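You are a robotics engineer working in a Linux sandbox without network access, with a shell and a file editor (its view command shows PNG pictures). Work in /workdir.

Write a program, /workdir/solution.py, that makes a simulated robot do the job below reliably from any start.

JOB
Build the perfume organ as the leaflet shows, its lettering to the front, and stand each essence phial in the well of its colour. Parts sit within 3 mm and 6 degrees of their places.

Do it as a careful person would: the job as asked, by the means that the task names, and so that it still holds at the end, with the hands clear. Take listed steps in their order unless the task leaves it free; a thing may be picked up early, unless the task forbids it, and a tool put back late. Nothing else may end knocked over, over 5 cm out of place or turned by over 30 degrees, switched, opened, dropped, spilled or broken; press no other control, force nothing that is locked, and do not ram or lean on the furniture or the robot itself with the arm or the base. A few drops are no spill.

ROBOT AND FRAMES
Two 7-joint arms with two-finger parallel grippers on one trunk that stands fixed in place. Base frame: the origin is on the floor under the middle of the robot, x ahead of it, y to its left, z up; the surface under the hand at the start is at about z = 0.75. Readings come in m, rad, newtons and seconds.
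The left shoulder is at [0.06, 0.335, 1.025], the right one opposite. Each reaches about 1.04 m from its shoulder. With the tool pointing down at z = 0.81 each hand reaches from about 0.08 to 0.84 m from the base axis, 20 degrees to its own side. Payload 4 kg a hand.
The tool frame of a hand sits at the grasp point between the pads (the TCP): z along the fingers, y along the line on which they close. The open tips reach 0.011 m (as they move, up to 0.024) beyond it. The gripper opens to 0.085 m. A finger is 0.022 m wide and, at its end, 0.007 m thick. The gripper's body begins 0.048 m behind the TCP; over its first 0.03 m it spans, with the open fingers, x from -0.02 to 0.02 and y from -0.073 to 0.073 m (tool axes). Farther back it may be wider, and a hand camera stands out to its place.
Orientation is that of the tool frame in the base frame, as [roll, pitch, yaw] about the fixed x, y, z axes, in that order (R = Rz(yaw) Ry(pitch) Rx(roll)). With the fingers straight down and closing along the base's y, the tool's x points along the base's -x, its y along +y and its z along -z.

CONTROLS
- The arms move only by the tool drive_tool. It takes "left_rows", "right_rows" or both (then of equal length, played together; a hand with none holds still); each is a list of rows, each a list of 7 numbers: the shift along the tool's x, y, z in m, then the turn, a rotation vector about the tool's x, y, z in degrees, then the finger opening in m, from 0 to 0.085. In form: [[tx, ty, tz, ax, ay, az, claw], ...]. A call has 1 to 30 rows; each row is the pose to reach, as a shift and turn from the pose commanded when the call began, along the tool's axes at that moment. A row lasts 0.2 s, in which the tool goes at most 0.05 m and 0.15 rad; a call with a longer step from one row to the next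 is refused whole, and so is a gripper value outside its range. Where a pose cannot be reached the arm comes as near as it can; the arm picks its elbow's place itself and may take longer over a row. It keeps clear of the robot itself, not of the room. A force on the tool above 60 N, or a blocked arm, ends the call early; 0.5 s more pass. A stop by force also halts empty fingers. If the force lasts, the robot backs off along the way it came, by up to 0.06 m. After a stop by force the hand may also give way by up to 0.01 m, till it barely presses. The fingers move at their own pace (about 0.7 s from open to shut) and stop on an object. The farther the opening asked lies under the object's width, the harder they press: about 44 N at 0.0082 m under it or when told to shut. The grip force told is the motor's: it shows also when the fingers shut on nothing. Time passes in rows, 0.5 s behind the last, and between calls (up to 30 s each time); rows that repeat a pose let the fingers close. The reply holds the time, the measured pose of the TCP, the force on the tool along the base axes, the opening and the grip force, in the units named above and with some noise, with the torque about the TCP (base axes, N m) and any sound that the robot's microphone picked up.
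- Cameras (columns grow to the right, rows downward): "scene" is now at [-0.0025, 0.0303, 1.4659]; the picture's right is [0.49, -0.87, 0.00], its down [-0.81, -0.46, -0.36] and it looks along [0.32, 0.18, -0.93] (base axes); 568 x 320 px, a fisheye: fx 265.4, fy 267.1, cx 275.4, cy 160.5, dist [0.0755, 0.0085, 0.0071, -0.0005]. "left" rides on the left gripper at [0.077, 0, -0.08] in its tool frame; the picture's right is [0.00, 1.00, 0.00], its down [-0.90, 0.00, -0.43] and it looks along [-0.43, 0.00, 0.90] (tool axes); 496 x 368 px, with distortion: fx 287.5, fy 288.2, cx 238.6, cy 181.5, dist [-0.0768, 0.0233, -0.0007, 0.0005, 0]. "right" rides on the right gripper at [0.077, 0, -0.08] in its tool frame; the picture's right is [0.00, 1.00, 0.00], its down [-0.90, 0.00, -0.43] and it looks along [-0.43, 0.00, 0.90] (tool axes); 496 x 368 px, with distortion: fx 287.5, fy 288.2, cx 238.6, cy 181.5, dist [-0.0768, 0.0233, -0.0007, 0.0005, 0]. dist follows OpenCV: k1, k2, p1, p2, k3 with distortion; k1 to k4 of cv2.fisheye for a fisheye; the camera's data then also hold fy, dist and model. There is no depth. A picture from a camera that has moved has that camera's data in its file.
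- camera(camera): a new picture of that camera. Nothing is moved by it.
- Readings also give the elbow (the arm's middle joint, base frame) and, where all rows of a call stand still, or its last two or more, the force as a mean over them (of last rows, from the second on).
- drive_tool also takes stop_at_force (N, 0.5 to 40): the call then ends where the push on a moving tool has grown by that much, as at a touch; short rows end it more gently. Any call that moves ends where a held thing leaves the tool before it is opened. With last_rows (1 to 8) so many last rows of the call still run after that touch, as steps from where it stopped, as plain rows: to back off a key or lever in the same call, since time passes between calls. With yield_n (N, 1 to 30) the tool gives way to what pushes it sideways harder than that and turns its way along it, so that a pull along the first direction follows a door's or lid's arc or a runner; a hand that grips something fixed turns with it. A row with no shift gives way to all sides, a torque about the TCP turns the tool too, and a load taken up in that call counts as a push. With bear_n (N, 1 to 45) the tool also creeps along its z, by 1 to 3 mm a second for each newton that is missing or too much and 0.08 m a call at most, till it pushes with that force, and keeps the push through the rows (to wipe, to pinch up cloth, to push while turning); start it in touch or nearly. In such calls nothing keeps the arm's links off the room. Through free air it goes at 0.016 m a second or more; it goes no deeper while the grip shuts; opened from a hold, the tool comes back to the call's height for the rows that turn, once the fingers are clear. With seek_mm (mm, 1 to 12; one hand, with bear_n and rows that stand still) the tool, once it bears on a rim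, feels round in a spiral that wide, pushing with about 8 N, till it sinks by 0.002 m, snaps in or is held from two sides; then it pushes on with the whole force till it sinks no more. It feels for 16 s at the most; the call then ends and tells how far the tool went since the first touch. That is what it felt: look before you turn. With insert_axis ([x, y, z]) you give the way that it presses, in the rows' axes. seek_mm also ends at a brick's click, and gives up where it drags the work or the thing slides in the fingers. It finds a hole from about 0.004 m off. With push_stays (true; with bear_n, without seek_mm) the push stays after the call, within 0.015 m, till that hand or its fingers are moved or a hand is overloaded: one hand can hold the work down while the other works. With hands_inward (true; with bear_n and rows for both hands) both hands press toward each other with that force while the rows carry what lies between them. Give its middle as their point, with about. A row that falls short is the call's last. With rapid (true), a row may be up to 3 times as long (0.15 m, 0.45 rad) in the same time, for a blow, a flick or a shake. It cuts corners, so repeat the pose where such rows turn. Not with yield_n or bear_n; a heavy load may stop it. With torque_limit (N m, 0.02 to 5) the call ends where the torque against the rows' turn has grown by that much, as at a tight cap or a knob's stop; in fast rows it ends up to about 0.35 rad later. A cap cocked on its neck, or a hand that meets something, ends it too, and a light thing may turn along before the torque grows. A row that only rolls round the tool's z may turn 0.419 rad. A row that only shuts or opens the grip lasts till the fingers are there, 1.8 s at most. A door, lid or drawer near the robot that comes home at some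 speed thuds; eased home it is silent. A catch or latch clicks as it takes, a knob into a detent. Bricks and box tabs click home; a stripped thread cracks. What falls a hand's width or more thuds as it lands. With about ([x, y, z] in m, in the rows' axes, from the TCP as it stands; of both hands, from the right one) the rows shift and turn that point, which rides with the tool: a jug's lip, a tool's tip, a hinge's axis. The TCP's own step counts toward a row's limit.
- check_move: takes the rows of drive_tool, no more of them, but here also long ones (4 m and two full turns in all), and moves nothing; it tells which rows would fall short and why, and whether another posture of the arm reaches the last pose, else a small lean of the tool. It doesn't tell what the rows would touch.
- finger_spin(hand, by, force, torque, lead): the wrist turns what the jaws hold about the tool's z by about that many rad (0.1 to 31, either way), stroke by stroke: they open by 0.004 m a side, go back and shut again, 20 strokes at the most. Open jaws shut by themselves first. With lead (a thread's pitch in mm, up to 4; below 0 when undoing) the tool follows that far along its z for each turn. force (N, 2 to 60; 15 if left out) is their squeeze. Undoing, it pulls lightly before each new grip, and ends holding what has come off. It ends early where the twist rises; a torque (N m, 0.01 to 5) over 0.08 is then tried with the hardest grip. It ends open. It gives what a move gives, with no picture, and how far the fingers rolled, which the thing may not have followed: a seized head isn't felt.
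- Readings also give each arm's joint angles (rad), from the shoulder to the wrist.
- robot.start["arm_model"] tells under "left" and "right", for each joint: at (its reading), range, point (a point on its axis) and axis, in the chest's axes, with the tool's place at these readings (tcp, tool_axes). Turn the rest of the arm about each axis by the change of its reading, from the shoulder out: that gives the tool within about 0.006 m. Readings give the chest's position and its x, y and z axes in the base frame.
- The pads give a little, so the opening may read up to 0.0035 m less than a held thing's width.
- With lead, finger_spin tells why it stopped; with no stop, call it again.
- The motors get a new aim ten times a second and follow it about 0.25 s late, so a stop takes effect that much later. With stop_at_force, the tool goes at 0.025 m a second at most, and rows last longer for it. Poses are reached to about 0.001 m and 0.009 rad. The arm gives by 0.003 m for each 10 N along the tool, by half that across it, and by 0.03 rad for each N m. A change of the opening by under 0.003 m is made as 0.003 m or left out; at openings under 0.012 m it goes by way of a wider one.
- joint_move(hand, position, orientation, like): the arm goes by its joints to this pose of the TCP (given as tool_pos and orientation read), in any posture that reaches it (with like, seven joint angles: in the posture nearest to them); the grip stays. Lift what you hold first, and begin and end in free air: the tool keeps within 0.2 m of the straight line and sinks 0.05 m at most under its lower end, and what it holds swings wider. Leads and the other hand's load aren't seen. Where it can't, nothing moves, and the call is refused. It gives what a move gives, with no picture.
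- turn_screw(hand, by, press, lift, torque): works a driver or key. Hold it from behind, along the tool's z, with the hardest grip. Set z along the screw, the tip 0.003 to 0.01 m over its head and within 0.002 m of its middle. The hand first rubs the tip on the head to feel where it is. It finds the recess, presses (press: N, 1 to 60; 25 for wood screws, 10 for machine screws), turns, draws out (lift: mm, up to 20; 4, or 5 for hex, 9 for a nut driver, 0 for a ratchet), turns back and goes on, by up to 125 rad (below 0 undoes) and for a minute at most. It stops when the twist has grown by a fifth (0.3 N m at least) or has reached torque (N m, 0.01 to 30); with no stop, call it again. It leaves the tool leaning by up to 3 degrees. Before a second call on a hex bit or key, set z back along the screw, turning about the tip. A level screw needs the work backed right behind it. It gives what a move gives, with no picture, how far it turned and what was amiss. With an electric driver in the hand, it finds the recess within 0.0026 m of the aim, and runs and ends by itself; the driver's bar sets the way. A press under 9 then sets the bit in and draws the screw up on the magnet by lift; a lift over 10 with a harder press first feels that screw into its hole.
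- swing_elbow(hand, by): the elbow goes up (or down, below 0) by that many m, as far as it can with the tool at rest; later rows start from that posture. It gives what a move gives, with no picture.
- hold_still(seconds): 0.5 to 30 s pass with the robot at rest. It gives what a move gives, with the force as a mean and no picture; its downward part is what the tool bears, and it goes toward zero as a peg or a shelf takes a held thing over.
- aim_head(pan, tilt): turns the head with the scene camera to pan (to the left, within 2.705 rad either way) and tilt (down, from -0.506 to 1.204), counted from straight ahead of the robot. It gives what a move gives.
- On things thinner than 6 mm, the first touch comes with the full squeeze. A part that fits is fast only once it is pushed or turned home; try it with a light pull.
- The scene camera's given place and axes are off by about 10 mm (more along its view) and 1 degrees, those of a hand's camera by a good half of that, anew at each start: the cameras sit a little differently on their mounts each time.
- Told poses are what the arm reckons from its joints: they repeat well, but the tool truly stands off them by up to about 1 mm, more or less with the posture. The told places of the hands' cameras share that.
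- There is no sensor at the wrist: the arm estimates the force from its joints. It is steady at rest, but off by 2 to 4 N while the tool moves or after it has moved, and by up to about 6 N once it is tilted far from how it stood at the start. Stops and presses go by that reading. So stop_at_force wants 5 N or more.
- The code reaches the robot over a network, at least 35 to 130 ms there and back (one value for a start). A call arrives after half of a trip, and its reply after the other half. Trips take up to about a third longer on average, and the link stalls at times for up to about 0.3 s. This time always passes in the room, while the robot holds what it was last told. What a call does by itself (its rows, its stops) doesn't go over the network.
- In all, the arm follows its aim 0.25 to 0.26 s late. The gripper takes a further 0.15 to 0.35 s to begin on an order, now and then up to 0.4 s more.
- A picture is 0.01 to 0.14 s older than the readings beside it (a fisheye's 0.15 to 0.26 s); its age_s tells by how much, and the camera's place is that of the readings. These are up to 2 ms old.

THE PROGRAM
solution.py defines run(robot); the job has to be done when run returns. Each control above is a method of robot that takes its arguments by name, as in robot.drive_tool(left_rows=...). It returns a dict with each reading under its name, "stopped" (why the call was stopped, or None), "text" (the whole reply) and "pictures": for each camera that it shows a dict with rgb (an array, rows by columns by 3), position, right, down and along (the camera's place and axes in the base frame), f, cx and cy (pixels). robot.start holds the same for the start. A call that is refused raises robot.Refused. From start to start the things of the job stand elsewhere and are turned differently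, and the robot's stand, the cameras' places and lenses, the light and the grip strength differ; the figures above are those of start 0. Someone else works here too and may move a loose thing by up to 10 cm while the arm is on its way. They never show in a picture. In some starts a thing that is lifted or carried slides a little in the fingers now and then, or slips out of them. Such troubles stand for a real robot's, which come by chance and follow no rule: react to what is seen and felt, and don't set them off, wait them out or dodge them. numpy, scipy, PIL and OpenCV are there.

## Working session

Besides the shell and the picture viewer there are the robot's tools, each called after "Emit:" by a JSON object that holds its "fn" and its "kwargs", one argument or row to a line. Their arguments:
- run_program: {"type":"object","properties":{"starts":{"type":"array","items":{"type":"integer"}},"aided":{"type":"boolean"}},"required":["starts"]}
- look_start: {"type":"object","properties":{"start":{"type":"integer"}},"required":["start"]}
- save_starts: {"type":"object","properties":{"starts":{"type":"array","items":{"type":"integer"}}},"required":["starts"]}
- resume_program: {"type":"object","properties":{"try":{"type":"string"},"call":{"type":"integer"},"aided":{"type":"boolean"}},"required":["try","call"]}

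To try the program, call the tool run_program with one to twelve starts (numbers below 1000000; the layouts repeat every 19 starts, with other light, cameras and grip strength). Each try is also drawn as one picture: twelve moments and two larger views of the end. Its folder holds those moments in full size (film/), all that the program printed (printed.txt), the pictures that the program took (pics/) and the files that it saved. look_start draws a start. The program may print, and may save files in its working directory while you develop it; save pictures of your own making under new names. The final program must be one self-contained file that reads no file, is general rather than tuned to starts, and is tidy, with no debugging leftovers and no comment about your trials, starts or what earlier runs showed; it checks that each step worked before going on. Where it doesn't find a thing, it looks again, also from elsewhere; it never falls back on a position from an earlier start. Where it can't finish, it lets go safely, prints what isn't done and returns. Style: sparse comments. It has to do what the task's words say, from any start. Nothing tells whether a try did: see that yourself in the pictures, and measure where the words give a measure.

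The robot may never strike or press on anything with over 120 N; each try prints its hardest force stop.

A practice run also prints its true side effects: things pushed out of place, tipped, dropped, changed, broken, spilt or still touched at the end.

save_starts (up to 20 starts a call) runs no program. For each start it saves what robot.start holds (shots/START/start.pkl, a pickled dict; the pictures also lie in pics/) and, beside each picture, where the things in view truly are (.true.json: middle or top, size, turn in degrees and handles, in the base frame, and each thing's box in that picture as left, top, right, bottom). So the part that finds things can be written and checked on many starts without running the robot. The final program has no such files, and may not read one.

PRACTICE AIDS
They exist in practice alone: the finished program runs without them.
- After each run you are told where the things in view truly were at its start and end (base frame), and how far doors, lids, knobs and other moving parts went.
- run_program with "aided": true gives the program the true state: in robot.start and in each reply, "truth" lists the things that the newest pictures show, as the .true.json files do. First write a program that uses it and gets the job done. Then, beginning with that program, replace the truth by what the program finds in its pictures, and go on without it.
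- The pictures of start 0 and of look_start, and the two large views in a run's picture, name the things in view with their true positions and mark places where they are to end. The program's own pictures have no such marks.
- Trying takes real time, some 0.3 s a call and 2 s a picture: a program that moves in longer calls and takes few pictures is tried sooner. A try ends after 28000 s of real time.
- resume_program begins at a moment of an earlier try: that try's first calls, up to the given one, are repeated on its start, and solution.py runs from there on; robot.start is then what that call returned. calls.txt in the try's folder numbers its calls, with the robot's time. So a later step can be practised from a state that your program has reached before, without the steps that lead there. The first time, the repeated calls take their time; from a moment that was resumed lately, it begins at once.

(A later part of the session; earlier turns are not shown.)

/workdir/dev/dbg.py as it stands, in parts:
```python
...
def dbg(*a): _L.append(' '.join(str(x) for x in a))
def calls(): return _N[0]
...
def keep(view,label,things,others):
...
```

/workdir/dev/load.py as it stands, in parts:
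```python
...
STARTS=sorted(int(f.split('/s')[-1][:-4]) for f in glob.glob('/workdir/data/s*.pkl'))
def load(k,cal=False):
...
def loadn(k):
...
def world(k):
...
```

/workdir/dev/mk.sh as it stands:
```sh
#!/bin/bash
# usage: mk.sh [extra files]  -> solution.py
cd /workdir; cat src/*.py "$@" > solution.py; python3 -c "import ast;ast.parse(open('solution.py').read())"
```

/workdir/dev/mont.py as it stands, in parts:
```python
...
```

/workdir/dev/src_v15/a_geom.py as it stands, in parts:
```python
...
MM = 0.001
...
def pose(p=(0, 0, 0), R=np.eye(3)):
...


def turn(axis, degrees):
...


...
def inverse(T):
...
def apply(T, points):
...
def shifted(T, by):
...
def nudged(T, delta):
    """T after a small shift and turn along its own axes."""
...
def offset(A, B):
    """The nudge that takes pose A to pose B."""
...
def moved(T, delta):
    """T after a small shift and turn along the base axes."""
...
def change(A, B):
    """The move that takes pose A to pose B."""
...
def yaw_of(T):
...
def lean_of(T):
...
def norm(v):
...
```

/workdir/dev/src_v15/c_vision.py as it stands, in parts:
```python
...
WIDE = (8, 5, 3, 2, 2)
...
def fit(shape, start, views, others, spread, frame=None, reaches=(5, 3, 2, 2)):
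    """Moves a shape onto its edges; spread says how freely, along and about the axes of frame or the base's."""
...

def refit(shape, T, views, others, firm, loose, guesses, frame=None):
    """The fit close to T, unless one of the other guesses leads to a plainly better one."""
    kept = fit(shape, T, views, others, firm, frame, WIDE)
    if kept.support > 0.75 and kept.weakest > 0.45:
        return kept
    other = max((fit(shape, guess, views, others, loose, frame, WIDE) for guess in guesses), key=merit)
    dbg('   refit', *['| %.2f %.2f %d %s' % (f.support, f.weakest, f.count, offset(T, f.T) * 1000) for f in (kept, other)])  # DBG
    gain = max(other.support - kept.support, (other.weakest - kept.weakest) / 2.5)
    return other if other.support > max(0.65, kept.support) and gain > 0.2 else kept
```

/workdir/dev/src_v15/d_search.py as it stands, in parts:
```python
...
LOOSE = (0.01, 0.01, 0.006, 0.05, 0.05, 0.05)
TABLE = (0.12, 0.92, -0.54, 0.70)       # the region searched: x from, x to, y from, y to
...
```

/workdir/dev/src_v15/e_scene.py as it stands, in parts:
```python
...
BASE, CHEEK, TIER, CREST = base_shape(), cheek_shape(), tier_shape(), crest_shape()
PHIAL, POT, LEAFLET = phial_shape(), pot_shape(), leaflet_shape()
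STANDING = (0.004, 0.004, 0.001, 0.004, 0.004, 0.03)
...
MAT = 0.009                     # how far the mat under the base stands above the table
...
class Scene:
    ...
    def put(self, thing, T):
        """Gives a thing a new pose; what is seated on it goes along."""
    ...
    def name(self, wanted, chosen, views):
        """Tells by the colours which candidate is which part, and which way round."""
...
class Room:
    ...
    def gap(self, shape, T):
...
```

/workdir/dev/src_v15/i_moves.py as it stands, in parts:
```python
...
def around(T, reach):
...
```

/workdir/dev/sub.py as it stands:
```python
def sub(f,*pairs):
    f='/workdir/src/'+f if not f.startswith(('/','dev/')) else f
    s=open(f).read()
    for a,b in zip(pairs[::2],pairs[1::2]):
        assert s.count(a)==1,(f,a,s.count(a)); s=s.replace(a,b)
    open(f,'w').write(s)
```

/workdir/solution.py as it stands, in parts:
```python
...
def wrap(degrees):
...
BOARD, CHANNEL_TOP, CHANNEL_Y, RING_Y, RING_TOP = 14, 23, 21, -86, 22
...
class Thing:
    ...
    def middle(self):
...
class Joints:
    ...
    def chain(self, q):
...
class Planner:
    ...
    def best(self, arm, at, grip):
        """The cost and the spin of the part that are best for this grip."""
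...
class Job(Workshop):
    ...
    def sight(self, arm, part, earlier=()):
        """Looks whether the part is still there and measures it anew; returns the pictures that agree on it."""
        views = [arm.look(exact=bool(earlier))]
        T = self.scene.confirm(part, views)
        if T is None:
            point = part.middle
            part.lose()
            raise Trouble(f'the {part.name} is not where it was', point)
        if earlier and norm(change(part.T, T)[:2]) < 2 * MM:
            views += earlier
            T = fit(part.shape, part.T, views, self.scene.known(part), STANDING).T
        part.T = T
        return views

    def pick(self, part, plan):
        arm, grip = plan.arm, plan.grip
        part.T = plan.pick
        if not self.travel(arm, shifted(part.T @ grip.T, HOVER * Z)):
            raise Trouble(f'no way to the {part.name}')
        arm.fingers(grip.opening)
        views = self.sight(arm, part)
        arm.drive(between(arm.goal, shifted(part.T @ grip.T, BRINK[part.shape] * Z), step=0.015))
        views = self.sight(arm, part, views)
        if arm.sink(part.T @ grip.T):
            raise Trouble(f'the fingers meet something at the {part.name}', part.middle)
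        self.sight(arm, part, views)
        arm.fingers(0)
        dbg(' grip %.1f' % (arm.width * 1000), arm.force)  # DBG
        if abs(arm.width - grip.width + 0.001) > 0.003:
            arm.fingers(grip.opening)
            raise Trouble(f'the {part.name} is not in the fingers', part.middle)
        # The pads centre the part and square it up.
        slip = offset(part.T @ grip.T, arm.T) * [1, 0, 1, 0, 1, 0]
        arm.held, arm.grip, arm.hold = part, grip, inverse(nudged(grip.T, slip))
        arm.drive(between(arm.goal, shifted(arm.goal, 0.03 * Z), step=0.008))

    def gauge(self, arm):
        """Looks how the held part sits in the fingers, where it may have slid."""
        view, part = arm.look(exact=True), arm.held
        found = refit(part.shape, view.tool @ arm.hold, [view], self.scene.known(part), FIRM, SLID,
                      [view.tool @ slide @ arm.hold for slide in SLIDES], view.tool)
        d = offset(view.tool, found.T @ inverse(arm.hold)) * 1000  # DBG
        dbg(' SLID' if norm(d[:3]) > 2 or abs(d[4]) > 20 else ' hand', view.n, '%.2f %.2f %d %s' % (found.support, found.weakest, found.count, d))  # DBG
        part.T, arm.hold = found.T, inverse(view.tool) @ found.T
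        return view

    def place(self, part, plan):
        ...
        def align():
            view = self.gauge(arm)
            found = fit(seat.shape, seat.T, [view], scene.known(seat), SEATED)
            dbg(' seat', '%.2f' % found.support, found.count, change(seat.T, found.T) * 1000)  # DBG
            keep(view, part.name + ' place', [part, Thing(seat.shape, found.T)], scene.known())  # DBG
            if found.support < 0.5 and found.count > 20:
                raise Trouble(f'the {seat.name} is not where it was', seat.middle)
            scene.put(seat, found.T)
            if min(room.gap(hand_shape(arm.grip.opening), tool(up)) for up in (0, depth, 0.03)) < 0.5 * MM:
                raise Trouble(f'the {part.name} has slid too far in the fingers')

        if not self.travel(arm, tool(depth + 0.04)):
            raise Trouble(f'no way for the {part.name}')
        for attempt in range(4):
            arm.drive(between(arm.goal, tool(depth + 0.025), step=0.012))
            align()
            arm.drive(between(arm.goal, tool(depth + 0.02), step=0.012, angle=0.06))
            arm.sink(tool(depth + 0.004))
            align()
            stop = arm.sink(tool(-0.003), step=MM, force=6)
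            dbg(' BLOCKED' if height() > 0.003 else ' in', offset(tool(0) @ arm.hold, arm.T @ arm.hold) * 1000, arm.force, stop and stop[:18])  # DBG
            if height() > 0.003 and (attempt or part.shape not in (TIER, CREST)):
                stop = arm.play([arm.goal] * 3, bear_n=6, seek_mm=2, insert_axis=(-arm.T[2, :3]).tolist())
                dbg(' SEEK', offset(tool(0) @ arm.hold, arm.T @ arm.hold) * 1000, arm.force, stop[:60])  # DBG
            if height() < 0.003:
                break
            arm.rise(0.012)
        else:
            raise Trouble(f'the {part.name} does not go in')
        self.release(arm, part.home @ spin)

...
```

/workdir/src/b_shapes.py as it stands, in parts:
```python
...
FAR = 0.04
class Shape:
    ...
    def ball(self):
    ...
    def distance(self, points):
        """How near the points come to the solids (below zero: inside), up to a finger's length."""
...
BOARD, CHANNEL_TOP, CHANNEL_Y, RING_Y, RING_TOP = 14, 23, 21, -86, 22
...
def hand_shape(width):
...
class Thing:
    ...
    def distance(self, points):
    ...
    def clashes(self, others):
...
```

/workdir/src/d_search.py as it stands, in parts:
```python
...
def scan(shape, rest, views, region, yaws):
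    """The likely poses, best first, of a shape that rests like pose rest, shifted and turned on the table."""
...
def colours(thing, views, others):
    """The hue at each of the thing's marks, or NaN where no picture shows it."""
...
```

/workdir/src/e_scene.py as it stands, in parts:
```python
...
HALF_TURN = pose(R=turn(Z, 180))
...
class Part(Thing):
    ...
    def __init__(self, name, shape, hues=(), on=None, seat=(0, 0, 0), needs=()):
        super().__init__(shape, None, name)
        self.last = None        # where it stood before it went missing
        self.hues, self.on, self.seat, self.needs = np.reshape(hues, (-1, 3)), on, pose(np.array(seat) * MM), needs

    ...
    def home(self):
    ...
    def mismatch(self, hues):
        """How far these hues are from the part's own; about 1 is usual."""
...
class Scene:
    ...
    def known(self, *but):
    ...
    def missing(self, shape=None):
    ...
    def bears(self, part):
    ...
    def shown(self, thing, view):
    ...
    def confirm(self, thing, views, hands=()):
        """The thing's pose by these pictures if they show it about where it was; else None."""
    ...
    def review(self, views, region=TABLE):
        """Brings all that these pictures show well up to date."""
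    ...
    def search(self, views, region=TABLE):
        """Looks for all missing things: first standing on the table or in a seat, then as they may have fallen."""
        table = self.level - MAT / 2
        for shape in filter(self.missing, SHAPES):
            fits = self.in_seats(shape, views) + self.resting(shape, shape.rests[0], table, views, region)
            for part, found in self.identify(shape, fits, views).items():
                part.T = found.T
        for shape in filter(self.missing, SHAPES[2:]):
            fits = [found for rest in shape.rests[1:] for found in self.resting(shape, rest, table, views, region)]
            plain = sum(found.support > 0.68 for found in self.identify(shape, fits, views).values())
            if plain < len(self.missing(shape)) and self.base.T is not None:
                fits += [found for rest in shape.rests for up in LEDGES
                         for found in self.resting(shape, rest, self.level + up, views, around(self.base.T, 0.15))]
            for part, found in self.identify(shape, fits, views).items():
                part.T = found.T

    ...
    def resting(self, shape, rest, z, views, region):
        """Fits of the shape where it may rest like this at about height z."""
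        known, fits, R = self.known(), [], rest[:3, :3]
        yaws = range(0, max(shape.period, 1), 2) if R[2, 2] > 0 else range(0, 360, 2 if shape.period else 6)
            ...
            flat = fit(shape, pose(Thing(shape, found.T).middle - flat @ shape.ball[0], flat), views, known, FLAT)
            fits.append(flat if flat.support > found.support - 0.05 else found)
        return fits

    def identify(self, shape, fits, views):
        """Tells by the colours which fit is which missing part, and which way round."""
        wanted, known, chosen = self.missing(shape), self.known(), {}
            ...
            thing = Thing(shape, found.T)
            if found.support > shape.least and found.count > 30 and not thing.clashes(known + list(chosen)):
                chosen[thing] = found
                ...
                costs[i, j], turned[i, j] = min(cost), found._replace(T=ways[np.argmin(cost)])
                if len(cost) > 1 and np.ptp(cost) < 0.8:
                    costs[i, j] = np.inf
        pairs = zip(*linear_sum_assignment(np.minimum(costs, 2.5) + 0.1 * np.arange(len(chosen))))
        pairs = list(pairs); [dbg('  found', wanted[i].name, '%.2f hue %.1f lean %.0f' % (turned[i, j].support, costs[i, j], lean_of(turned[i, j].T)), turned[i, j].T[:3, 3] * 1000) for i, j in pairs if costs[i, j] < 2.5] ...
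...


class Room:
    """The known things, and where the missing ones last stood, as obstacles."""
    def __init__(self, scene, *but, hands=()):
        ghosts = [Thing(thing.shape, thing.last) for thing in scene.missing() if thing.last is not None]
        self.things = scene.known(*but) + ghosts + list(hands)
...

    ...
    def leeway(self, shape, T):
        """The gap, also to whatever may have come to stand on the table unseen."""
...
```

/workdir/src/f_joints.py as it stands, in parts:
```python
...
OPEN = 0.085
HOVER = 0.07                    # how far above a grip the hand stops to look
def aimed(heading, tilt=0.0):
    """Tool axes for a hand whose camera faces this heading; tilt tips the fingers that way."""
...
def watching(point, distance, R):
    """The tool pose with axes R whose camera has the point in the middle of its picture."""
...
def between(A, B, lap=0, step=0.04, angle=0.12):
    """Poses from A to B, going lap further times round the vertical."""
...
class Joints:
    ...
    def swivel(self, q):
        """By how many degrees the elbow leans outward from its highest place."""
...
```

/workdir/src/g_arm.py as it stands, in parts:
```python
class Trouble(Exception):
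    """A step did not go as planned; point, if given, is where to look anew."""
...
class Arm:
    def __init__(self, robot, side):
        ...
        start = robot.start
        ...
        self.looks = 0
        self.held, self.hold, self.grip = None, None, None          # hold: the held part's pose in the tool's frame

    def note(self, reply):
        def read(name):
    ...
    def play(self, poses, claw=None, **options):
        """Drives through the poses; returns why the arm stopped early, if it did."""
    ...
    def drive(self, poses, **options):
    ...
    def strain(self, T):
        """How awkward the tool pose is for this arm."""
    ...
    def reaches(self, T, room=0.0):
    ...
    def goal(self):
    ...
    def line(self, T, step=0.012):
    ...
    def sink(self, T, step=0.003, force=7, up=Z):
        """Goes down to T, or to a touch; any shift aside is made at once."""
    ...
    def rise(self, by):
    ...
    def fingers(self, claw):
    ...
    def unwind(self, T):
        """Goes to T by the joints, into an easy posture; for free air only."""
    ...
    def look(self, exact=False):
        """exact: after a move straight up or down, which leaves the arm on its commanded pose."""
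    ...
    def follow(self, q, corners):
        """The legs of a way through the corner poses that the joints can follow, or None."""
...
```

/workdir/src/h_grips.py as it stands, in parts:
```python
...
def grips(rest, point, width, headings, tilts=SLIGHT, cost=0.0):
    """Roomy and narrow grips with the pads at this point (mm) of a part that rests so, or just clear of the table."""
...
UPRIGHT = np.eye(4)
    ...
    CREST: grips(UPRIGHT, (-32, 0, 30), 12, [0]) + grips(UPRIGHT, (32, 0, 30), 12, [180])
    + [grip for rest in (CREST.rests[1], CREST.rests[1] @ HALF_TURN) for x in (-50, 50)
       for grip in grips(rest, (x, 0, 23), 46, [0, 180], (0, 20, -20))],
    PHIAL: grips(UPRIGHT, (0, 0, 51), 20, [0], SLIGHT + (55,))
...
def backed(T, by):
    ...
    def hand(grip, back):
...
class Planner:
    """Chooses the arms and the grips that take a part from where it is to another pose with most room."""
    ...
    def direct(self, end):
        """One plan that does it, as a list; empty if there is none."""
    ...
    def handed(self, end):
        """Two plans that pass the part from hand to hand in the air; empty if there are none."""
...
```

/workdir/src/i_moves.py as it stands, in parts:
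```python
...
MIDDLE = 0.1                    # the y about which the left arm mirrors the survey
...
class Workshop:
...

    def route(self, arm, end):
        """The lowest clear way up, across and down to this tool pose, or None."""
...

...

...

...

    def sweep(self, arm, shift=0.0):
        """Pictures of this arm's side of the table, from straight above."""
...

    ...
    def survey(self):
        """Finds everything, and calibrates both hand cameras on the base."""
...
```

View /workdir/v/a.png

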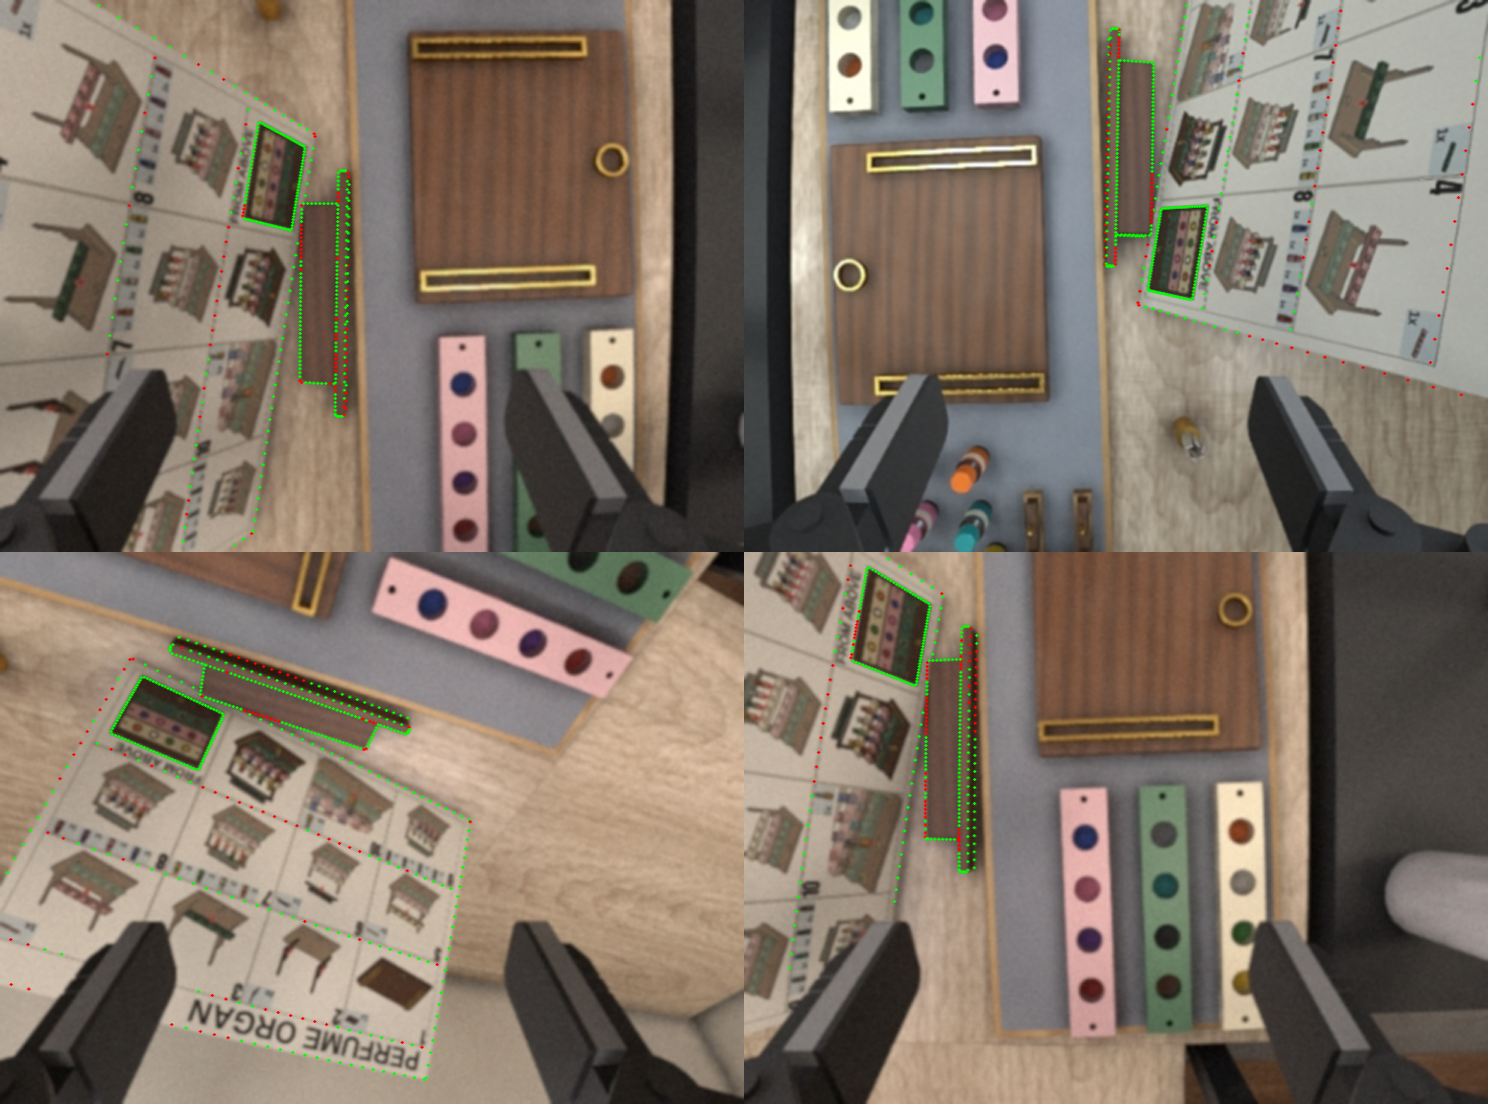

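```bash
cd /workdir; python3 - <<'EOF'
exec(open('/workdir/dev/sub.py').read())
sub('h_grips.py',"for x in (-50, 50)\n       for grip in grips(rest, (x, 0, 23), 46, [0, 180], (0, 20, -20))]","for x in (-76, -50, 50, 76)\n       for grip in grips(rest, (x, 0, 23), 46, [0, 180], (0, 20, -20), abs(x) / 100)]")
s=open('src/i_moves.py').read()
a=s.index("    def route("); b=s.index("    def sweep(")
s=s[:a]+'''    def other(self, arm):
        return self.arms[arm is self.arms[0]]

    def route(self, arm, end):
        """The lowest clear way up, across and down to this tool pose, or None."""
        room, start = Room(self.scene, arm.held, hands=[self.other(arm).hand]), arm.goal
        bodies = [(arm.hand.shape, np.eye(4))] + [(part.shape, arm.hold) for part in [arm.held] if part]

        def clear(T):
            return all(room.leeway(shape, T @ at) > 0.018 for shape, at in bodies)

        for detour in (0, 1):
            for top in np.arange(min(start[2, 3], end[2, 3], 1.2), 1.21, 0.02):
                first, last = (shifted(T, Z * max(top - T[2, 3], 0)) for T in (start, end))
                if clear(first) and clear(last):
                    via = []
                    if detour:
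                        half = between(first, last, step=norm(last[:3, 3] - first[:3, 3]) / 1.5 + MM, angle=10)[0]
                        via = [shifted(half, X * (0.42 - half[0, 3] + 0.3 * half[0, 2]))]
                    legs = arm.follow(arm.q, [start, first, *via, last, end])
                    if legs is None or any(room.gap(arm.hand.shape, T) < 0 for T in legs[-1]):
                        break
                    if all(clear(T) for leg in legs[1:-1] for T in leg):
                        return [T for leg in legs for T in leg]
        return None

    def travel(self, arm, end):
        """Takes the hand to this pose; returns whether there was a way."""
        if not self.other(arm).held or arm.held:
            self.park(self.other(arm))
        return self.reach(arm, end)

    def reach(self, arm, end):
        way = self.route(arm, end) if 0 < arm.joints.swivel(arm.q) < 65 else None
        if way is None:
            self.swing(arm, end)
            way = self.route(arm, end)
        if way is not None:
            arm.drive(way)
        return way is not None

    def swing(self, arm, end):
        """High above the table, brings the arm into an easy posture with the tool turned as at end."""
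        def perch(T):
            wrist = np.clip(backed(T, 0.3)[:2, 3] * [1, arm.sign], (0.36, 0.08), (0.46, 0.5)) * [1, arm.sign]
            return pose([*(wrist + 0.3 * T[:2, 2]), 1.13], T[:3, :3])

        upright = pose(arm.goal[:3, 3], aimed(yaw_of(arm.goal) + 180))
        for T in (arm.goal,) if arm.held else (upright, arm.goal):
            way = self.route(arm, perch(T))
            if way is not None:
                arm.drive(way)
                dbg(' NOTE swing', arm.side, arm.held and arm.held.name) if arm.held else 0  # DBG
                arm.unwind(pose(perch(T)[:3, 3], end[:3, :3]) if self.other(arm).held else perch(end))
                return

    def park(self, arm):
        spot = pose([0.42, 0.56 * arm.sign, 1.12], aimed(180))
        if norm(arm.T[:3, 3] - spot[:3, 3]) > 0.03 and not self.reach(arm, spot):
            raise Trouble(f'the {arm.side} arm finds no way aside')

    def inspect(self, arm, point, distance, headings):
        """Pictures of a point from several sides."""
        views, room = [], Room(self.scene)
        for heading in headings:
            for farther, tilt in itertools.product((0, 0.03, 0.07, 0.12, 0.18), (0, -20, 20, 35)):
                T = watching(point, distance + farther, aimed(heading * arm.sign, tilt))
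                if arm.strain(T) < 4 and room.leeway(hand_shape(OPEN), T) > 0.02 and arm.reaches(T):
                    if self.travel(arm, T):
                        views.append(arm.look())
                    break
        return views

'''+s[b:]
open('src/i_moves.py','w').write(s)
EOF
cat > src/j_job.py <<'EOF'

# ---------------------------------------------------------------- handling the parts

# how far a part sinks into its seat
DEPTH = {CHEEK: 9 * MM, TIER: 12 * MM, CREST: 12 * MM, PHIAL: 12 * MM, POT: 8 * MM}
# how far above its grip the finger tips are still clear of a part
BRINK = {CHEEK: 0.04, TIER: 0.022, CREST: 0.032, PHIAL: 0.023, POT: 0.055}
FIRM = (0.001, 0.001, 0.001, 0.002, 0.006, 0.002)
SLID = (0.006, 0.001, 0.006, 0.003, 0.15, 0.003)
SLIDES = [pose([x * MM, 0, z * MM], turn(Y, angle)) for x in (-5, 0, 5) for z in (0, 6) for angle in (-14, -7, 0, 7, 14)]
SEATED = (0.0015, 0.0015, 0.0005, 0.001, 0.001, 0.005)


class Fitter(Workshop):
    def sight(self, arm, part, earlier=(), exact=True):
        """Looks whether the part is still there and measures it anew; returns the pictures that agree on it."""
        scene, views, hands = self.scene, [arm.look(exact)], [self.other(arm).hand]
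        T = scene.confirm(part, views, hands)
        if T is None:
            point = part.middle
            scene.put(part, None)
            raise Trouble(f'the {part.name} is not where it was', point)
        if earlier and norm(change(part.T, T)[:2]) < 2 * MM:
            views += earlier
            T = fit(part.shape, part.T, views, scene.known(part) + hands, STANDING).T
        part.T = T
        return views

    def check_neighbours(self, part, view):
        """A loose thing that has left its place may now stand in the hand's way."""
        scene = self.scene
        for thing in scene.known(part, scene.leaflet, scene.base):
            if not thing.placed and norm(thing.middle - part.middle) < 0.14 + thing.shape.ball[1] and scene.shown(thing, view):
                found = fit(thing.shape, thing.T, [view], scene.known(thing), STANDING, reaches=WIDE)
                dbg('    nb', thing.name, view.n, '%.2f' % found.support, found.count)  # DBG
                if found.support < 0.33 and found.count > 40:
                    raise Trouble(f'the {thing.name} is not where it was', thing.middle)

    def grasp(self, part, plan, up=Z):
        """Closes the fingers on the part, coming down the direction up."""
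        arm, grip = plan.arm, plan.grip

        def tool(height):
            return shifted(part.T @ grip.T, height * up)

        if not self.travel(arm, tool(HOVER)):
            raise Trouble(f'no way to the {part.name}')
        arm.fingers(grip.opening)
        start, views = arm.goal, self.sight(arm, part, exact=False)
        self.check_neighbours(part, views[0])
        try:
            arm.line(tool(BRINK[part.shape]), 0.015)
            start, views = arm.goal, self.sight(arm, part, views)
            if arm.sink(tool(0), up=up):
                if (arm.T - tool(0))[:3, 3] @ up > 3 * MM:
                    raise Trouble(f'the fingers meet something at the {part.name}', part.middle)
                arm.line(shifted(arm.T, 3 * MM * up))
            self.sight(arm, part, views)
            arm.fingers(0)
            dbg(' grip %.1f' % (arm.width * 1000), arm.force)  # DBG
            if abs(arm.width - grip.width + 0.001) > 0.003:
                arm.fingers(grip.opening)
                raise Trouble(f'the {part.name} is not in the fingers', part.middle)
        except Trouble:
            arm.play(between(arm.goal, start, step=0.012))
            raise
        # The pads centre the part and square it up.
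        slip = offset(part.T @ grip.T, arm.T) * [1, 0, 1, 0, 1, 0]
        arm.held, arm.grip, arm.hold = part, grip, inverse(nudged(grip.T, slip))

    def pick(self, part, plan):
        part.T = plan.pick
        self.grasp(part, plan)
        plan.arm.origin = part.T
        plan.arm.line(shifted(plan.arm.goal, 0.03 * Z), 0.008)

    def gauge(self, arm, spread=FIRM):
        """Looks how the held part sits in the fingers, where it may have slid."""
        view, part = arm.look(exact=True), arm.held
        found = refit(part.shape, view.tool @ arm.hold, [view], self.scene.known(part), spread, SLID,
                      [view.tool @ slide @ arm.hold for slide in SLIDES], view.tool)
        d = offset(view.tool, found.T @ inverse(arm.hold)) * 1000  # DBG
        dbg(' SLID' if norm(d[:3]) > 2 or abs(d[4]) > 20 else ' hand', view.n, '%.2f %.2f %d %s' % (found.support, found.weakest, found.count, d))  # DBG
        part.T, arm.hold = found.T, inverse(view.tool) @ found.T
        keep(view, part.name + ' held', [part], [])  # DBG
        return view

    def hand_over(self, part, giving, taking):
        giver, taker = giving.arm, taking.arm
        if not self.travel(giver, giving.place @ giving.grip.T):
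            raise Trouble(f'no way for the {part.name}')
        self.gauge(giver, (0.002, 0.002, 0.002, 0.03, 0.01, 0.004))
        self.grasp(part, taking, -(part.T @ taking.grip.T)[:3, 2])
        giver.held, taker.origin = None, shifted(taking.place, 0.0 * Z)
        giver.fingers(giver.grip.opening)
        giver.line(backed(giver.goal, HOVER))

    def place(self, part, plan):
        arm, scene, seat = plan.arm, self.scene, part.on
        spin, depth = pose(R=(inverse(part.home) @ plan.place)[:3, :3]), DEPTH[part.shape]
        room = Room(scene, part)

        def tool(up):
            return shifted(part.home @ spin @ inverse(arm.hold), up * Z)

        def seated():
            return part.T[2, 3] - part.home[2, 3] < 4 * MM

        def align():
            view = self.gauge(arm)
            found = fit(seat.shape, seat.T, [view], scene.known(seat), SEATED)
            dbg(' seat', '%.2f' % found.support, found.count, change(seat.T, found.T) * 1000)  # DBG
            keep(view, part.name + ' place', [part, Thing(seat.shape, found.T)], scene.known())  # DBG
            if found.support < 0.5 and found.count > 20:
                raise Trouble(f'the {seat.name} is not where it was', seat.middle)
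            scene.put(seat, found.T)
            if min(room.gap(hand_shape(arm.grip.opening), tool(up)) for up in (0, depth, 0.03)) < 0.5 * MM:
                raise Trouble(f'the {part.name} has slid too far in the fingers')

        if not self.travel(arm, tool(depth + 0.04)):
            raise Trouble(f'no way for the {part.name}')
        for attempt in range(4):
            arm.line(tool(depth + 0.025))
            align()
            arm.drive(between(arm.goal, tool(depth + 0.02), step=0.012, angle=0.06))
            arm.sink(tool(depth + 0.004))
            align()
            arm.sink(tool(-0.003), step=MM, force=6)
            dbg(' in' if seated() else ' BLOCKED', offset(tool(0) @ arm.hold, arm.T @ arm.hold) * 1000, arm.force, str(self.robot.stop)[:18])  # DBG
            if not seated() and (attempt or part.shape not in (TIER, CREST)):
                arm.play([arm.goal] * 3, bear_n=6, seek_mm=2, insert_axis=(-arm.T[2, :3]).tolist())
                dbg(' SEEK', offset(tool(0) @ arm.hold, arm.T @ arm.hold) * 1000, arm.force, str(self.robot.stop)[:60])  # DBG
            if seated():
                return self.release(arm, part.home @ spin)
            arm.rise(0.012)
        raise Trouble(f'the {part.name} does not go in', seat.middle)

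    def release(self, arm, T):
        part, arm.held = arm.held, None
        part.T = T
        arm.fingers(arm.grip.opening)
        arm.rise(HOVER)
        self.sight(arm, part)

    def set_down(self, arm, T):
        if not self.travel(arm, shifted(T @ inverse(arm.hold), 0.05 * Z)):
            raise Trouble(f'no way to set the {arm.held.name} down')
        arm.line(shifted(T @ inverse(arm.hold), 0.035 * Z))
        self.gauge(arm)
        arm.sink(shifted(T @ inverse(arm.hold), -0.003 * Z), step=0.002, force=6)
        self.release(arm, T)
EOF
cat > src/k_job.py <<'EOF'

# ---------------------------------------------------------------- the job

TRIES = 6
FORECOURT = [(x * MM, -0.092, BOARD * MM) for x in (-60, 60, -110, 110)]      # free places on the base


class Job(Fitter):
    def __init__(self, robot):
        super().__init__(robot)
        self.tries, self.shunned = collections.Counter(), collections.defaultdict(list)
        self.vacated = []       # level places where things have stood

    def relocate(self, point):
        """Looks round a point anew, and then farther afield for whatever is still missing."""
        scene = self.scene
        arm = min(self.arms, key=lambda arm: -arm.sign * (point[1] - MIDDLE / 2))
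        spot = np.r_[point[:2], np.clip(point[2] - 0.03, scene.level, scene.level + 0.08)]
        views = self.inspect(arm, spot, 0.3, (20, 110, 200, 290, 160, 70))
        scene.review(views, around(pose(spot), 0.22))
        if any(thing is not scene.leaflet for thing in scene.missing()):
            dbg(' sweep for', [t.name for t in scene.missing()])  # DBG
            self.sweeps += 1
            shift = (0.0, 0.08, -0.08)[self.sweeps % 3]
            scene.review([view for arm in self.arms for view in self.sweep(arm, shift)])

    def spare_places(self, part):
        """Poses for a round part on a free, level spot: standing, or else lying."""
        scene, room = self.scene, Room(self.scene)
        spots = [*self.vacated, *apply(scene.base.T, FORECOURT)]
        for rest in [UPRIGHT] + [pose(R=turn(Z, yaw)) @ part.shape.rests[1] for yaw in (0, 180, 90, 270)]:
            poses = [shifted(rest, spot - apply(rest, part.shape.ball[0]) * [1, 1, 0]) for spot in spots]
            gaps = [room.gap(part.shape, shifted(T, 0.03 * Z)) + room.gap(part.shape, shifted(T, 0.012 * Z)) for T in poses]
            yield from [poses[i] for i in np.argsort(gaps)[::-1][:3] if gaps[i] > 0.03]

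    def make_room(self, part):
        """Sets aside the nearest loose phial or pot, or else the part itself."""
        scene = self.scene
        points = np.vstack([apply(T, part.shape.skin) for T in (part.T, part.home)])
        loose = [other for other in scene.known(part) if not other.shape.period and not other.placed]
        near = sorted((other for other in loose if other.distance(points) < FAR), key=lambda other: other.distance(points))
        for other in near[:2] + [part] * (not part.shape.period):
            planner = Planner(scene, self.arms, other, self.shunned[other])
            for T in self.spare_places(other):
                for plan in planner.direct(T):
                    dbg(other.name, 'NOTE aside', plan.arm.side, T[:3, 3] * 1000, 'call', calls())  # DBG
                    self.pick(other, plan)
                    return self.set_down(plan.arm, plan.place)
        raise Trouble(f'no grip for the {part.name}', part.middle)

    def fit_part(self, part):
        planner, start = Planner(self.scene, self.arms, part, self.shunned[part]), part.T
        plans = planner.direct(part.home) or planner.handed(part.home)
        if not plans:
            return self.make_room(part)
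        dbg(part.name, *['%s %.1f' % (plan.arm.side, plan.cost) for plan in plans], 'call', calls())  # DBG
        try:
            self.pick(part, plans[0])
            if len(plans) > 1:
                self.hand_over(part, *plans)
            self.place(part, plans[-1])
        except Trouble:
            self.shunned[part] += plans * (part.T is not None)
            raise
        if part.shape is not CHEEK and lean_of(start) < 1 and start[2, 3] < self.scene.level + 3 * MM:
            self.vacated += list(apply(start, np.outer([-0.08, 0, 0.08] if part.shape is TIER else [0], X)))

    def next_part(self):
        """The part that is due by the leaflet's order, passing over those that were tried too often."""
        scene = self.scene
        for step in scene.steps:
            due = [part for part in step if not part.placed and not scene.bears(part) and self.tries[part] < TRIES
                   and (part.ready or scene.base.T is None)]
            if due:
                return min(due, key=lambda part: self.tries[part] // 2)
        return None

    def empty_hands(self):
        for arm in self.arms:
            if arm.held:
                self.set_down(arm, arm.origin)

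    def build(self):
        scene, doubts, checks = self.scene, [], 0
        for _ in range(120):
            try:
                self.empty_hands()
                while doubts:
                    self.relocate(doubts.pop())
                part = self.next_part()
                if part is None:
                    if checks and self.tries.total() == checks or scene.base.T is None:
                        return
                    checks = self.tries.total()
                    dbg('look over', 'call', calls())  # DBG
                    self.relocate(apply(scene.base.T, [0, 0.02, 0.12]))
                    continue
                self.tries[part] += 1
                if part.T is None:
                    self.relocate(next(T for T in (part.last, scene.base.T, scene.base.last) if T is not None)[:3, 3])
                else:
                    self.fit_part(part)
            except Trouble as trouble:
                dbg('TROUBLE', calls(), trouble.args, self.robot.stop)  # DBG
                print(trouble)
                doubts += [trouble.point] * (trouble.point is not None)

    def finish(self):
        """Leaves the hands empty and clear, and tells what is not done."""
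        for step in (self.empty_hands, *(functools.partial(self.park, arm) for arm in self.arms)):
            try:
                step()
            except Trouble as trouble:
                print(trouble)
        left = [part.name for part in self.scene.parts if not part.placed]
        print('Not in place: ' + ', '.join(left) if left else 'The perfume organ is built and filled.')


def run(robot):
    job = Job(robot)
    try:
        job.survey()
        job.build()
    except Trouble as trouble:
        print(trouble)
    job.finish()
EOF
python3 - <<'EOF'
exec(open('/workdir/dev/sub.py').read())
sub('k_job.py',"        self.vacated = []       # level places where things have stood\n","        self.vacated = []       # level places where things have stood\n        self.sweeps = -1\n")
sub('g_arm.py',"        self.held, self.hold, self.grip = None, None, None          # hold: the held part's pose in the tool's frame\n",
"        self.held, self.grip = None, None\n        self.hold, self.origin = None, None     # the held part's pose in the tool's frame, and where it can go back to\n")
EOF
python3 -V; python3 dev/t_plan.py 42 19
```

```text
Python 3.13.15
[[ 0.8   0.27 -0.54  0.43]
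 [-0.57  0.62 -0.54  0.13]
 [ 0.19  0.73  0.65  0.95]
 [ 0.    0.    0.    1.  ]] [array([0.08, 0.02, 0.02]), array([-0.03,  0.  ,  0.05])]
42 15s leR12@3/2 riR12@3/2 grL0@-6/1 piL0@-6/1 crR-15@0/2 crL0@2/3+crR-15@0/1 yeR15@3/2 grR0@3/2 whL0@3/2 orL0@3/2 reL0@3/2 puR0@3/2 piR0@3/2 blR0@3/2 brR0@3/2 blR0@3/2 teR0@3/2 grL0@3/2 stR0@3/3
19 12s leR12@3/3 riR12@3/2 grL0@-6/1 piL0@-6/2 crR-15@0/4 crL0@-6/2 yeL15@3/3 grR15@3/2 whL0@3/2 orR0@3/2 reL0@3/2 puR0@3/2 piR0@3/2 blR0@3/2 brR0@3/2 blR0@3/2 teR0@3/2 grR0@3/2 stR0@3/3
```

```bash
cd /workdir; python3 - <<'EOF'
exec(open('/workdir/dev/sub.py').read())
sub('e_scene.py',"for thing in scene.missing() if thing.last is not None]","for thing in scene.missing() if thing.last is not None and thing not in but]")
sub('j_job.py',"giver.held, taker.origin = None, shifted(taking.place, 0.0 * Z)","giver.held = taker.origin = None",
'''    def set_down(self, arm, T):
        if not self.travel(arm, shifted(T @ inverse(arm.hold), 0.05 * Z)):
            raise Trouble(f'no way to set the {arm.held.name} down')
        arm.line(''','''    def set_down(self, arm, places):
        T = next((T for T in places if self.travel(arm, shifted(T @ inverse(arm.hold), 0.05 * Z))), None)
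        if T is None:
            raise Trouble(f'no place to set the {arm.held.name} down')
        arm.line(''',
"            if not thing.placed and norm(thing.middle - part.middle) < 0.14 + thing.shape.ball[1] and scene.shown(thing, view):",
"            near = norm(thing.middle - part.middle) < 0.14 + thing.shape.ball[1]\n            if near and not thing.placed and (thing, part) not in self.doubted and scene.shown(thing, view):",
"                    raise Trouble(f'the {thing.name} is not where it was', thing.middle)\n\n    def grasp","                    self.doubted.add((thing, part))\n                    raise Trouble(f'the {thing.name} is not where it was', thing.middle)\n\n    def grasp",
"class Fitter(Workshop):\n","class Fitter(Workshop):\n    def __init__(self, robot):\n        super().__init__(robot)\n        self.doubted = set()\n\n")
s=open('src/k_job.py').read()
a=s.index("    def spare_places("); b=s.index("    def next_part(")
s=s[:a]+'''    def spare_places(self, part):
        """Poses for the part on a free, level spot: standing, or a round one also lying."""
        shape, base, room = part.shape, self.scene.base, Room(self.scene, part)
        spots, rests = list(self.plots), [UPRIGHT, HALF_TURN]
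        if base.T is not None and shape is CHEEK:
            spots.append(base.T @ pose(np.array([0, CHANNEL_Y, BOARD]) * MM))
        if not shape.period:
            spots = [T @ pose(x * X) for T in spots for x in (-0.08, 0, 0.08)] + self.spots
            spots += [base.T @ pose(spot) for spot in FORECOURT if base.T is not None]
            rests = [UPRIGHT] + [pose(R=turn(Z, yaw)) @ shape.rests[1] for yaw in (0, 180, 90, 270)]
        for rest in rests:
            poses = [spot @ shifted(rest, -apply(rest, shape.ball[0]) * [1, 1, 0]) for spot in spots]
            gaps = [room.gap(shape, shifted(T, 0.02 * Z)) * (norm(change(part.T, T)[:3]) > 0.03) for T in poses]
            yield from [poses[i] for i in np.argsort(gaps)[::-1][:4] if gaps[i] > 0.015]

    def loose_near(self, part, poses, reach):
        """The loose phials and pot that come this near to the part at any of these poses, nearest first."""
        points = np.vstack([apply(T, part.shape.skin) for T in poses])
        loose = [other for other in self.scene.known(part) if not other.shape.period and not other.placed]
        return sorted((other for other in loose if other.distance(points) < reach), key=lambda other: other.distance(points))

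    def set_aside(self, parts):
        """Moves the first of these that can be moved to a spare place; returns whether there was one."""
        for part in parts:
            planner = Planner(self.scene, self.arms, part, self.shunned[part])
            for T in self.spare_places(part):
                for plan in planner.direct(T):
                    dbg(part.name, 'NOTE aside', plan.arm.side, T[:3, 3] * 1000, 'call', calls())  # DBG
                    self.pick(part, plan)
                    self.set_down(plan.arm, [plan.place])
                    return True
        return False

    def fit_part(self, part):
        start, home = part.T, part.home
        in_the_way = self.loose_near(part, [shifted(home, up * Z) for up in (-0.06, -0.03, 0, 0.03)], 2 * MM)
        if in_the_way:
            if not self.set_aside(in_the_way):
                raise Trouble(f'the {in_the_way[0].name} is in the way', in_the_way[0].middle)
            return
        planner = Planner(self.scene, self.arms, part, self.shunned[part])
        plans = planner.direct(home) or planner.handed(home)
        if not plans:
            if not self.set_aside(self.loose_near(part, [start, home], FAR)[:2] + [part]):
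                raise Trouble(f'no grip for the {part.name}', part.middle)
            return
        dbg(part.name, *['%s %.1f' % (plan.arm.side, plan.cost) for plan in plans], 'call', calls())  # DBG
        try:
            self.pick(part, plans[0])
            if len(plans) > 1:
                self.hand_over(part, *plans)
            self.place(part, plans[-1])
        except Trouble:
            self.shunned[part] += plans * (part.T is not None)
            raise
        if part.shape in (TIER, PHIAL) and lean_of(start) < 1 and start[2, 3] < self.scene.level + 3 * MM:
            (self.plots if part.shape is TIER else self.spots).append(start)

'''+s[b:]
open('src/k_job.py','w').write(s)
sub('k_job.py',"        self.vacated = []       # level places where things have stood\n","        self.plots, self.spots = [], []         # the level places where tiers and phials have stood\n",
'''                self.set_down(arm, arm.origin)
''','''                planner = Planner(self.scene, self.arms, arm.held)
                spare = (T for at in self.spare_places(arm.held) for T in planner.best(arm, at, arm.grip)[1:] if T is not None)
                self.set_down(arm, itertools.chain([arm.origin] * (arm.origin is not None), spare))
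''',
'''        scene, doubts, checks = self.scene, [], 0
        for _ in range(120):''','''        scene, doubts, checked = self.scene, [], None
        for _ in range(70):''',
'''                    if checks and self.tries.total() == checks or scene.base.T is None:
                        return
                    checks = self.tries.total()
''','''                    if checked == self.tries or scene.base.T is None:
                        return
                    checked = self.tries.copy()
''',
"                if part.T is None:\n                    self.relocate(next","                if part.T is None or scene.base.T is None:\n                    self.relocate(next")
EOF
cat > dev/sum.sh <<'EOF'
#!/bin/bash
# sum.sh run-prefix : the eventful lines of each log
for d in /workdir/runs/$1*; do echo "== $(basename $d) $(tail -2 $d/printed.txt | tr '\n' ' ' | cut -c1-150)"; awk '/^look over/ {over=1} / call [0-9]+$/ {cur=$0; shown=0; started=1; if($0 ~ /NOTE/) print; next} /BLOCKED|SEEK|SLID|TROUBLE|SOUND|sweep|Traceback|Error|NOTE/ || (started && /  found/) { if(!shown){print cur; shown=1}; print }' $d/log.txt | cut -c1-${2:-110} | head -${3:-40}; done
EOF
dev/mk.sh dev/dbg.py; python3 -m pyflakes solution.py 2>/dev/null | head; cat > dev/t_search.py <<'EOF'
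exec(open('dev/load.py').read())
for k in [int(a) for a in sys.argv[1:]] or STARTS:
    V,eyes,tr,c=loadn(k); views=[v for v in V if v.tag!='close']
    S=Scene(); S.base.T=c['base']['right']; t0=time.time(); S.search(views)
    o=[]
    for p in S.known():
        m=[t for t in tr.values() if t['name'].split()[0]==p.name.split()[0] and t['name'].split()[-1]==p.name.split()[-1] or 'cheek' in t['name'] and 'cheek' in p.name]
        if m:
            e=min(norm(np.array(t['centre'][:2])-p.middle[:2]) for t in m); dy=wrap(yaw_of(p.T)-m[0]['yaw']) if p.shape.period else 0
            if e>.003 or abs(dy)>2: o.append('%s e%.0f dy%.0f'%(p.name,e*1000,dy))
    print(k,'%.0fs'%(time.time()-t0),'missing',[p.name for p in S.missing()],'bad',o,flush=True)
    pickle.dump({p.name:p.T for p in S.things},open(f'data/w{k}.pkl','wb'))
EOF
(python3 dev/t_search.py 19 22 30 39 40 42 44 & python3 dev/t_search.py 46 47 48 50 51 52 54 56; wait)
```

```text
46 45s missing [] bad []
19 48s missing [] bad []
47 44s missing [] bad []
22 48s missing [] bad []
48 46s missing [] bad []
30 47s missing [] bad []
50 47s missing [] bad []
39 49s missing [] bad []
51 50s missing [] bad []
40 67s missing ['cream tier'] bad []
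52 54s missing [] bad []
54 50s missing [] bad []
42 107s missing ['crest'] bad []
56 48s missing [] bad []
44 46s missing [] bad []
```

```bash
cd /workdir; cat > /tmp/t3.py <<'EOF'
exec(open('dev/load.py').read())
k=int(sys.argv[1]); V,eyes,tr,c=loadn(k); views=[v for v in V if v.tag!='close']; S=world(k)
p=S.missing()[0]; print(p.name,[ (t['centre'],t['yaw']) for t in tr.values() if p.name.split()[0] in t['name']])
for rest in p.shape.rests:
    fits=S.resting(p.shape,rest,S.level-MAT/2,views,TABLE)
    for f in sorted(fits,key=merit,reverse=True)[:3]:
        th=Thing(p.shape,f.T); print('%.2f %.2f %d'%(f.support,f.weakest,f.count),th.middle,'%.0f %.1f'%(yaw_of(f.T),lean_of(f.T)),[o.name for o in S.known() if th.clashes([o])],[round(p.mismatch(colours(Thing(p.shape,T),views,S.known())),1) for T in (f.T,f.T@HALF_TURN)])
EOF
python3 /tmp/t3.py 40 & python3 /tmp/t3.py 42; wait
```

```text
cream tier [([0.237, 0.344, 0.765], 84.0), ([0.237, 0.344, 0.765], 84.0)]
0.98 0.98 1701 [0.24 0.34 0.76] 84 9.4 [] [np.float64(0.1), np.float64(0.1)]
0.65 0.51 2088 [0.23 0.29 0.76] 84 9.3 [] [np.float64(0.1), np.float64(0.1)]
0.75 0.54 1283 [0.24 0.39 0.77] 84 9.2 [] [np.float64(7.3), np.float64(8.0)]
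crest []
0.43 0.20 3752 [0.54 0.17 0.77] 92 0.0 [] [np.float64(0.9), np.float64(2.6)]
0.42 0.15 3650 [0.54 0.19 0.77] 92 0.0 [] [np.float64(1.1), np.float64(2.8)]
0.14 0.13 304 [ 0.59 -0.47  0.77] 112 0.0 [] [6.0, 6.0]
0.45 0.26 3072 [0.57 0.18 0.77] -90 106.4 [] [np.float64(0.1), np.float64(1.9)]
0.43 0.06 2913 [0.57 0.2  0.77] -91 110.0 [] [np.float64(0.1), np.float64(1.8)]
0.42 0.42 2650 [0.56 0.18 0.76] 92 94.6 [] [np.float64(0.1), np.float64(1.9)]
```

```bash
cd /workdir; cat > /tmp/t4.py <<'EOF'
exec(open('dev/load.py').read())
np.set_printoptions(precision=4)
k=42; V,eyes,tr,c=loadn(k); views=[v for v in V if v.tag!='close']; S=world(k); known=S.known()
print([ (t['name'],t['centre'],t['yaw']) for t in tr.values() if 'rest' in t['name'] or 'board' in t['name']][:3])
rest=CREST.rests[1]
poses=scan(CREST,shifted(rest,(S.level-MAT/2)*Z),views,TABLE,range(0,360,2))
for T in poses[:8]:
    o=[]
    for up in (-MAT/2,MAT/2):
        for r in ((5,3,2,2),WIDE):
            f=fit(CREST,shifted(T,up*Z),views,known,LOOSE,reaches=r); o.append('%.2f/%.2f'%(f.support,f.weakest))
    print(Thing(CREST,T).middle,'%.0f'%yaw_of(T),Thing(CREST,shifted(T,MAT/2*Z)).clashes(known),o)
EOF
python3 /tmp/t4.py
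```

```text
[]
[0.5604 0.1758 0.7623] 92 False ['0.43/0.44', '0.44/0.42', '0.43/0.48', '0.38/0.43']
[ 0.395  -0.0746  0.7623] 180 True ['0.12/0.00', '0.18/0.00', '0.09/0.04', '0.21/0.10']
[0.5671 0.145  0.7623] -90 True ['0.40/0.27', '0.33/0.26', '0.45/0.22', '0.46/0.22']
[0.5671 0.1375 0.7623] -90 True ['0.36/0.11', '0.32/0.20', '0.44/0.11', '0.43/0.12']
[ 0.3959 -0.0596  0.7623] -176 True ['0.13/0.10', '0.15/0.22', '0.27/0.08', '0.08/0.11']
[ 0.3967 -0.0421  0.7623] -178 True ['0.14/0.14', '0.19/0.17', '0.19/0.26', '0.15/0.21']
[ 0.3585 -0.0549  0.7623] -170 True ['0.13/0.16', '0.20/0.22', '0.16/0.25', '0.16/0.23']
[ 0.3609 -0.0446  0.7623] -176 True ['0.11/0.09', '0.21/0.42', '0.16/0.19', '0.23/0.30']
```

```bash
cd /workdir; python3 - <<'EOF'
exec(open('/workdir/dev/sub.py').read())
sub('c_vision.py','''def refit(''','''def polish(shape, found, views, others, spread):
    """Shakes a middling fit out of a false hold."""
    kicks = np.diag([0.003, 0.003, 0.003, 0, 0, 0.03])[[0, 1, 2, 5]]
    for _ in range(3 if 0.3 < found.support < 0.68 else 0):
        best = max((fit(shape, moved(found.T, kick), views, others, spread) for kick in (*kicks, *-kicks)), key=merit)
        if best.support < found.support + 0.02:
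            break
        found = best
    return found


def refit(''')
sub('e_scene.py',"""            fits.append(flat if flat.support > found.support - 0.05 else found)
        return fits
""","""            fits.append(flat if flat.support > found.support - 0.05 else found)
        fits.sort(key=merit, reverse=True)
        first = len(self.missing(shape)) if shape.period else 0
        return [polish(shape, found, views, known, LOOSE) for found in fits[:first]] + fits[first:]
""",
"        self.last = None        # where it stood before it went missing\n","        self.last = None        # its pose before it went missing\n        self.lead = None        # while it is missing: a point where something like it was glimpsed\n",
"""            if found.support > shape.least and found.count > 30 and not thing.clashes(known + list(chosen)):""",
"""            if found.support > 0.38 and found.count > 30 and not thing.clashes(known + list(chosen)):""",
"""                if len(cost) > 1 and np.ptp(cost) < 0.8:
                    costs[i, j] = np.inf
""","""                if min(cost) < 2.5 and part.lead is None:
                    part.lead = thing.middle
                if found.support < shape.least or len(cost) > 1 and np.ptp(cost) < 0.8:
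                    costs[i, j] = np.inf
""",
"        table = self.level - MAT / 2\n","        table = self.level - MAT / 2\n        for thing in self.things:\n            thing.lead = None\n")
sub('k_job.py',"""        if any(thing is not scene.leaflet for thing in scene.missing()):
            dbg(' sweep for'""","""        if any(thing is not scene.leaflet for thing in scene.missing()) and sweep:
            dbg(' sweep for'""",
"def relocate(self, point):","def relocate(self, point, sweep=True):")
EOF
grep -n "relocate" src/*.py
```

```text
src/k_job.py:15:    def relocate(self, point, sweep=True):
src/k_job.py:109:                    self.relocate(doubts.pop())
src/k_job.py:116:                    self.relocate(apply(scene.base.T, [0, 0.02, 0.12]))
src/k_job.py:120:                    self.relocate(next(T for T in (part.last, scene.base.T, scene.base.last) if T is not None)[:3, 3])
```

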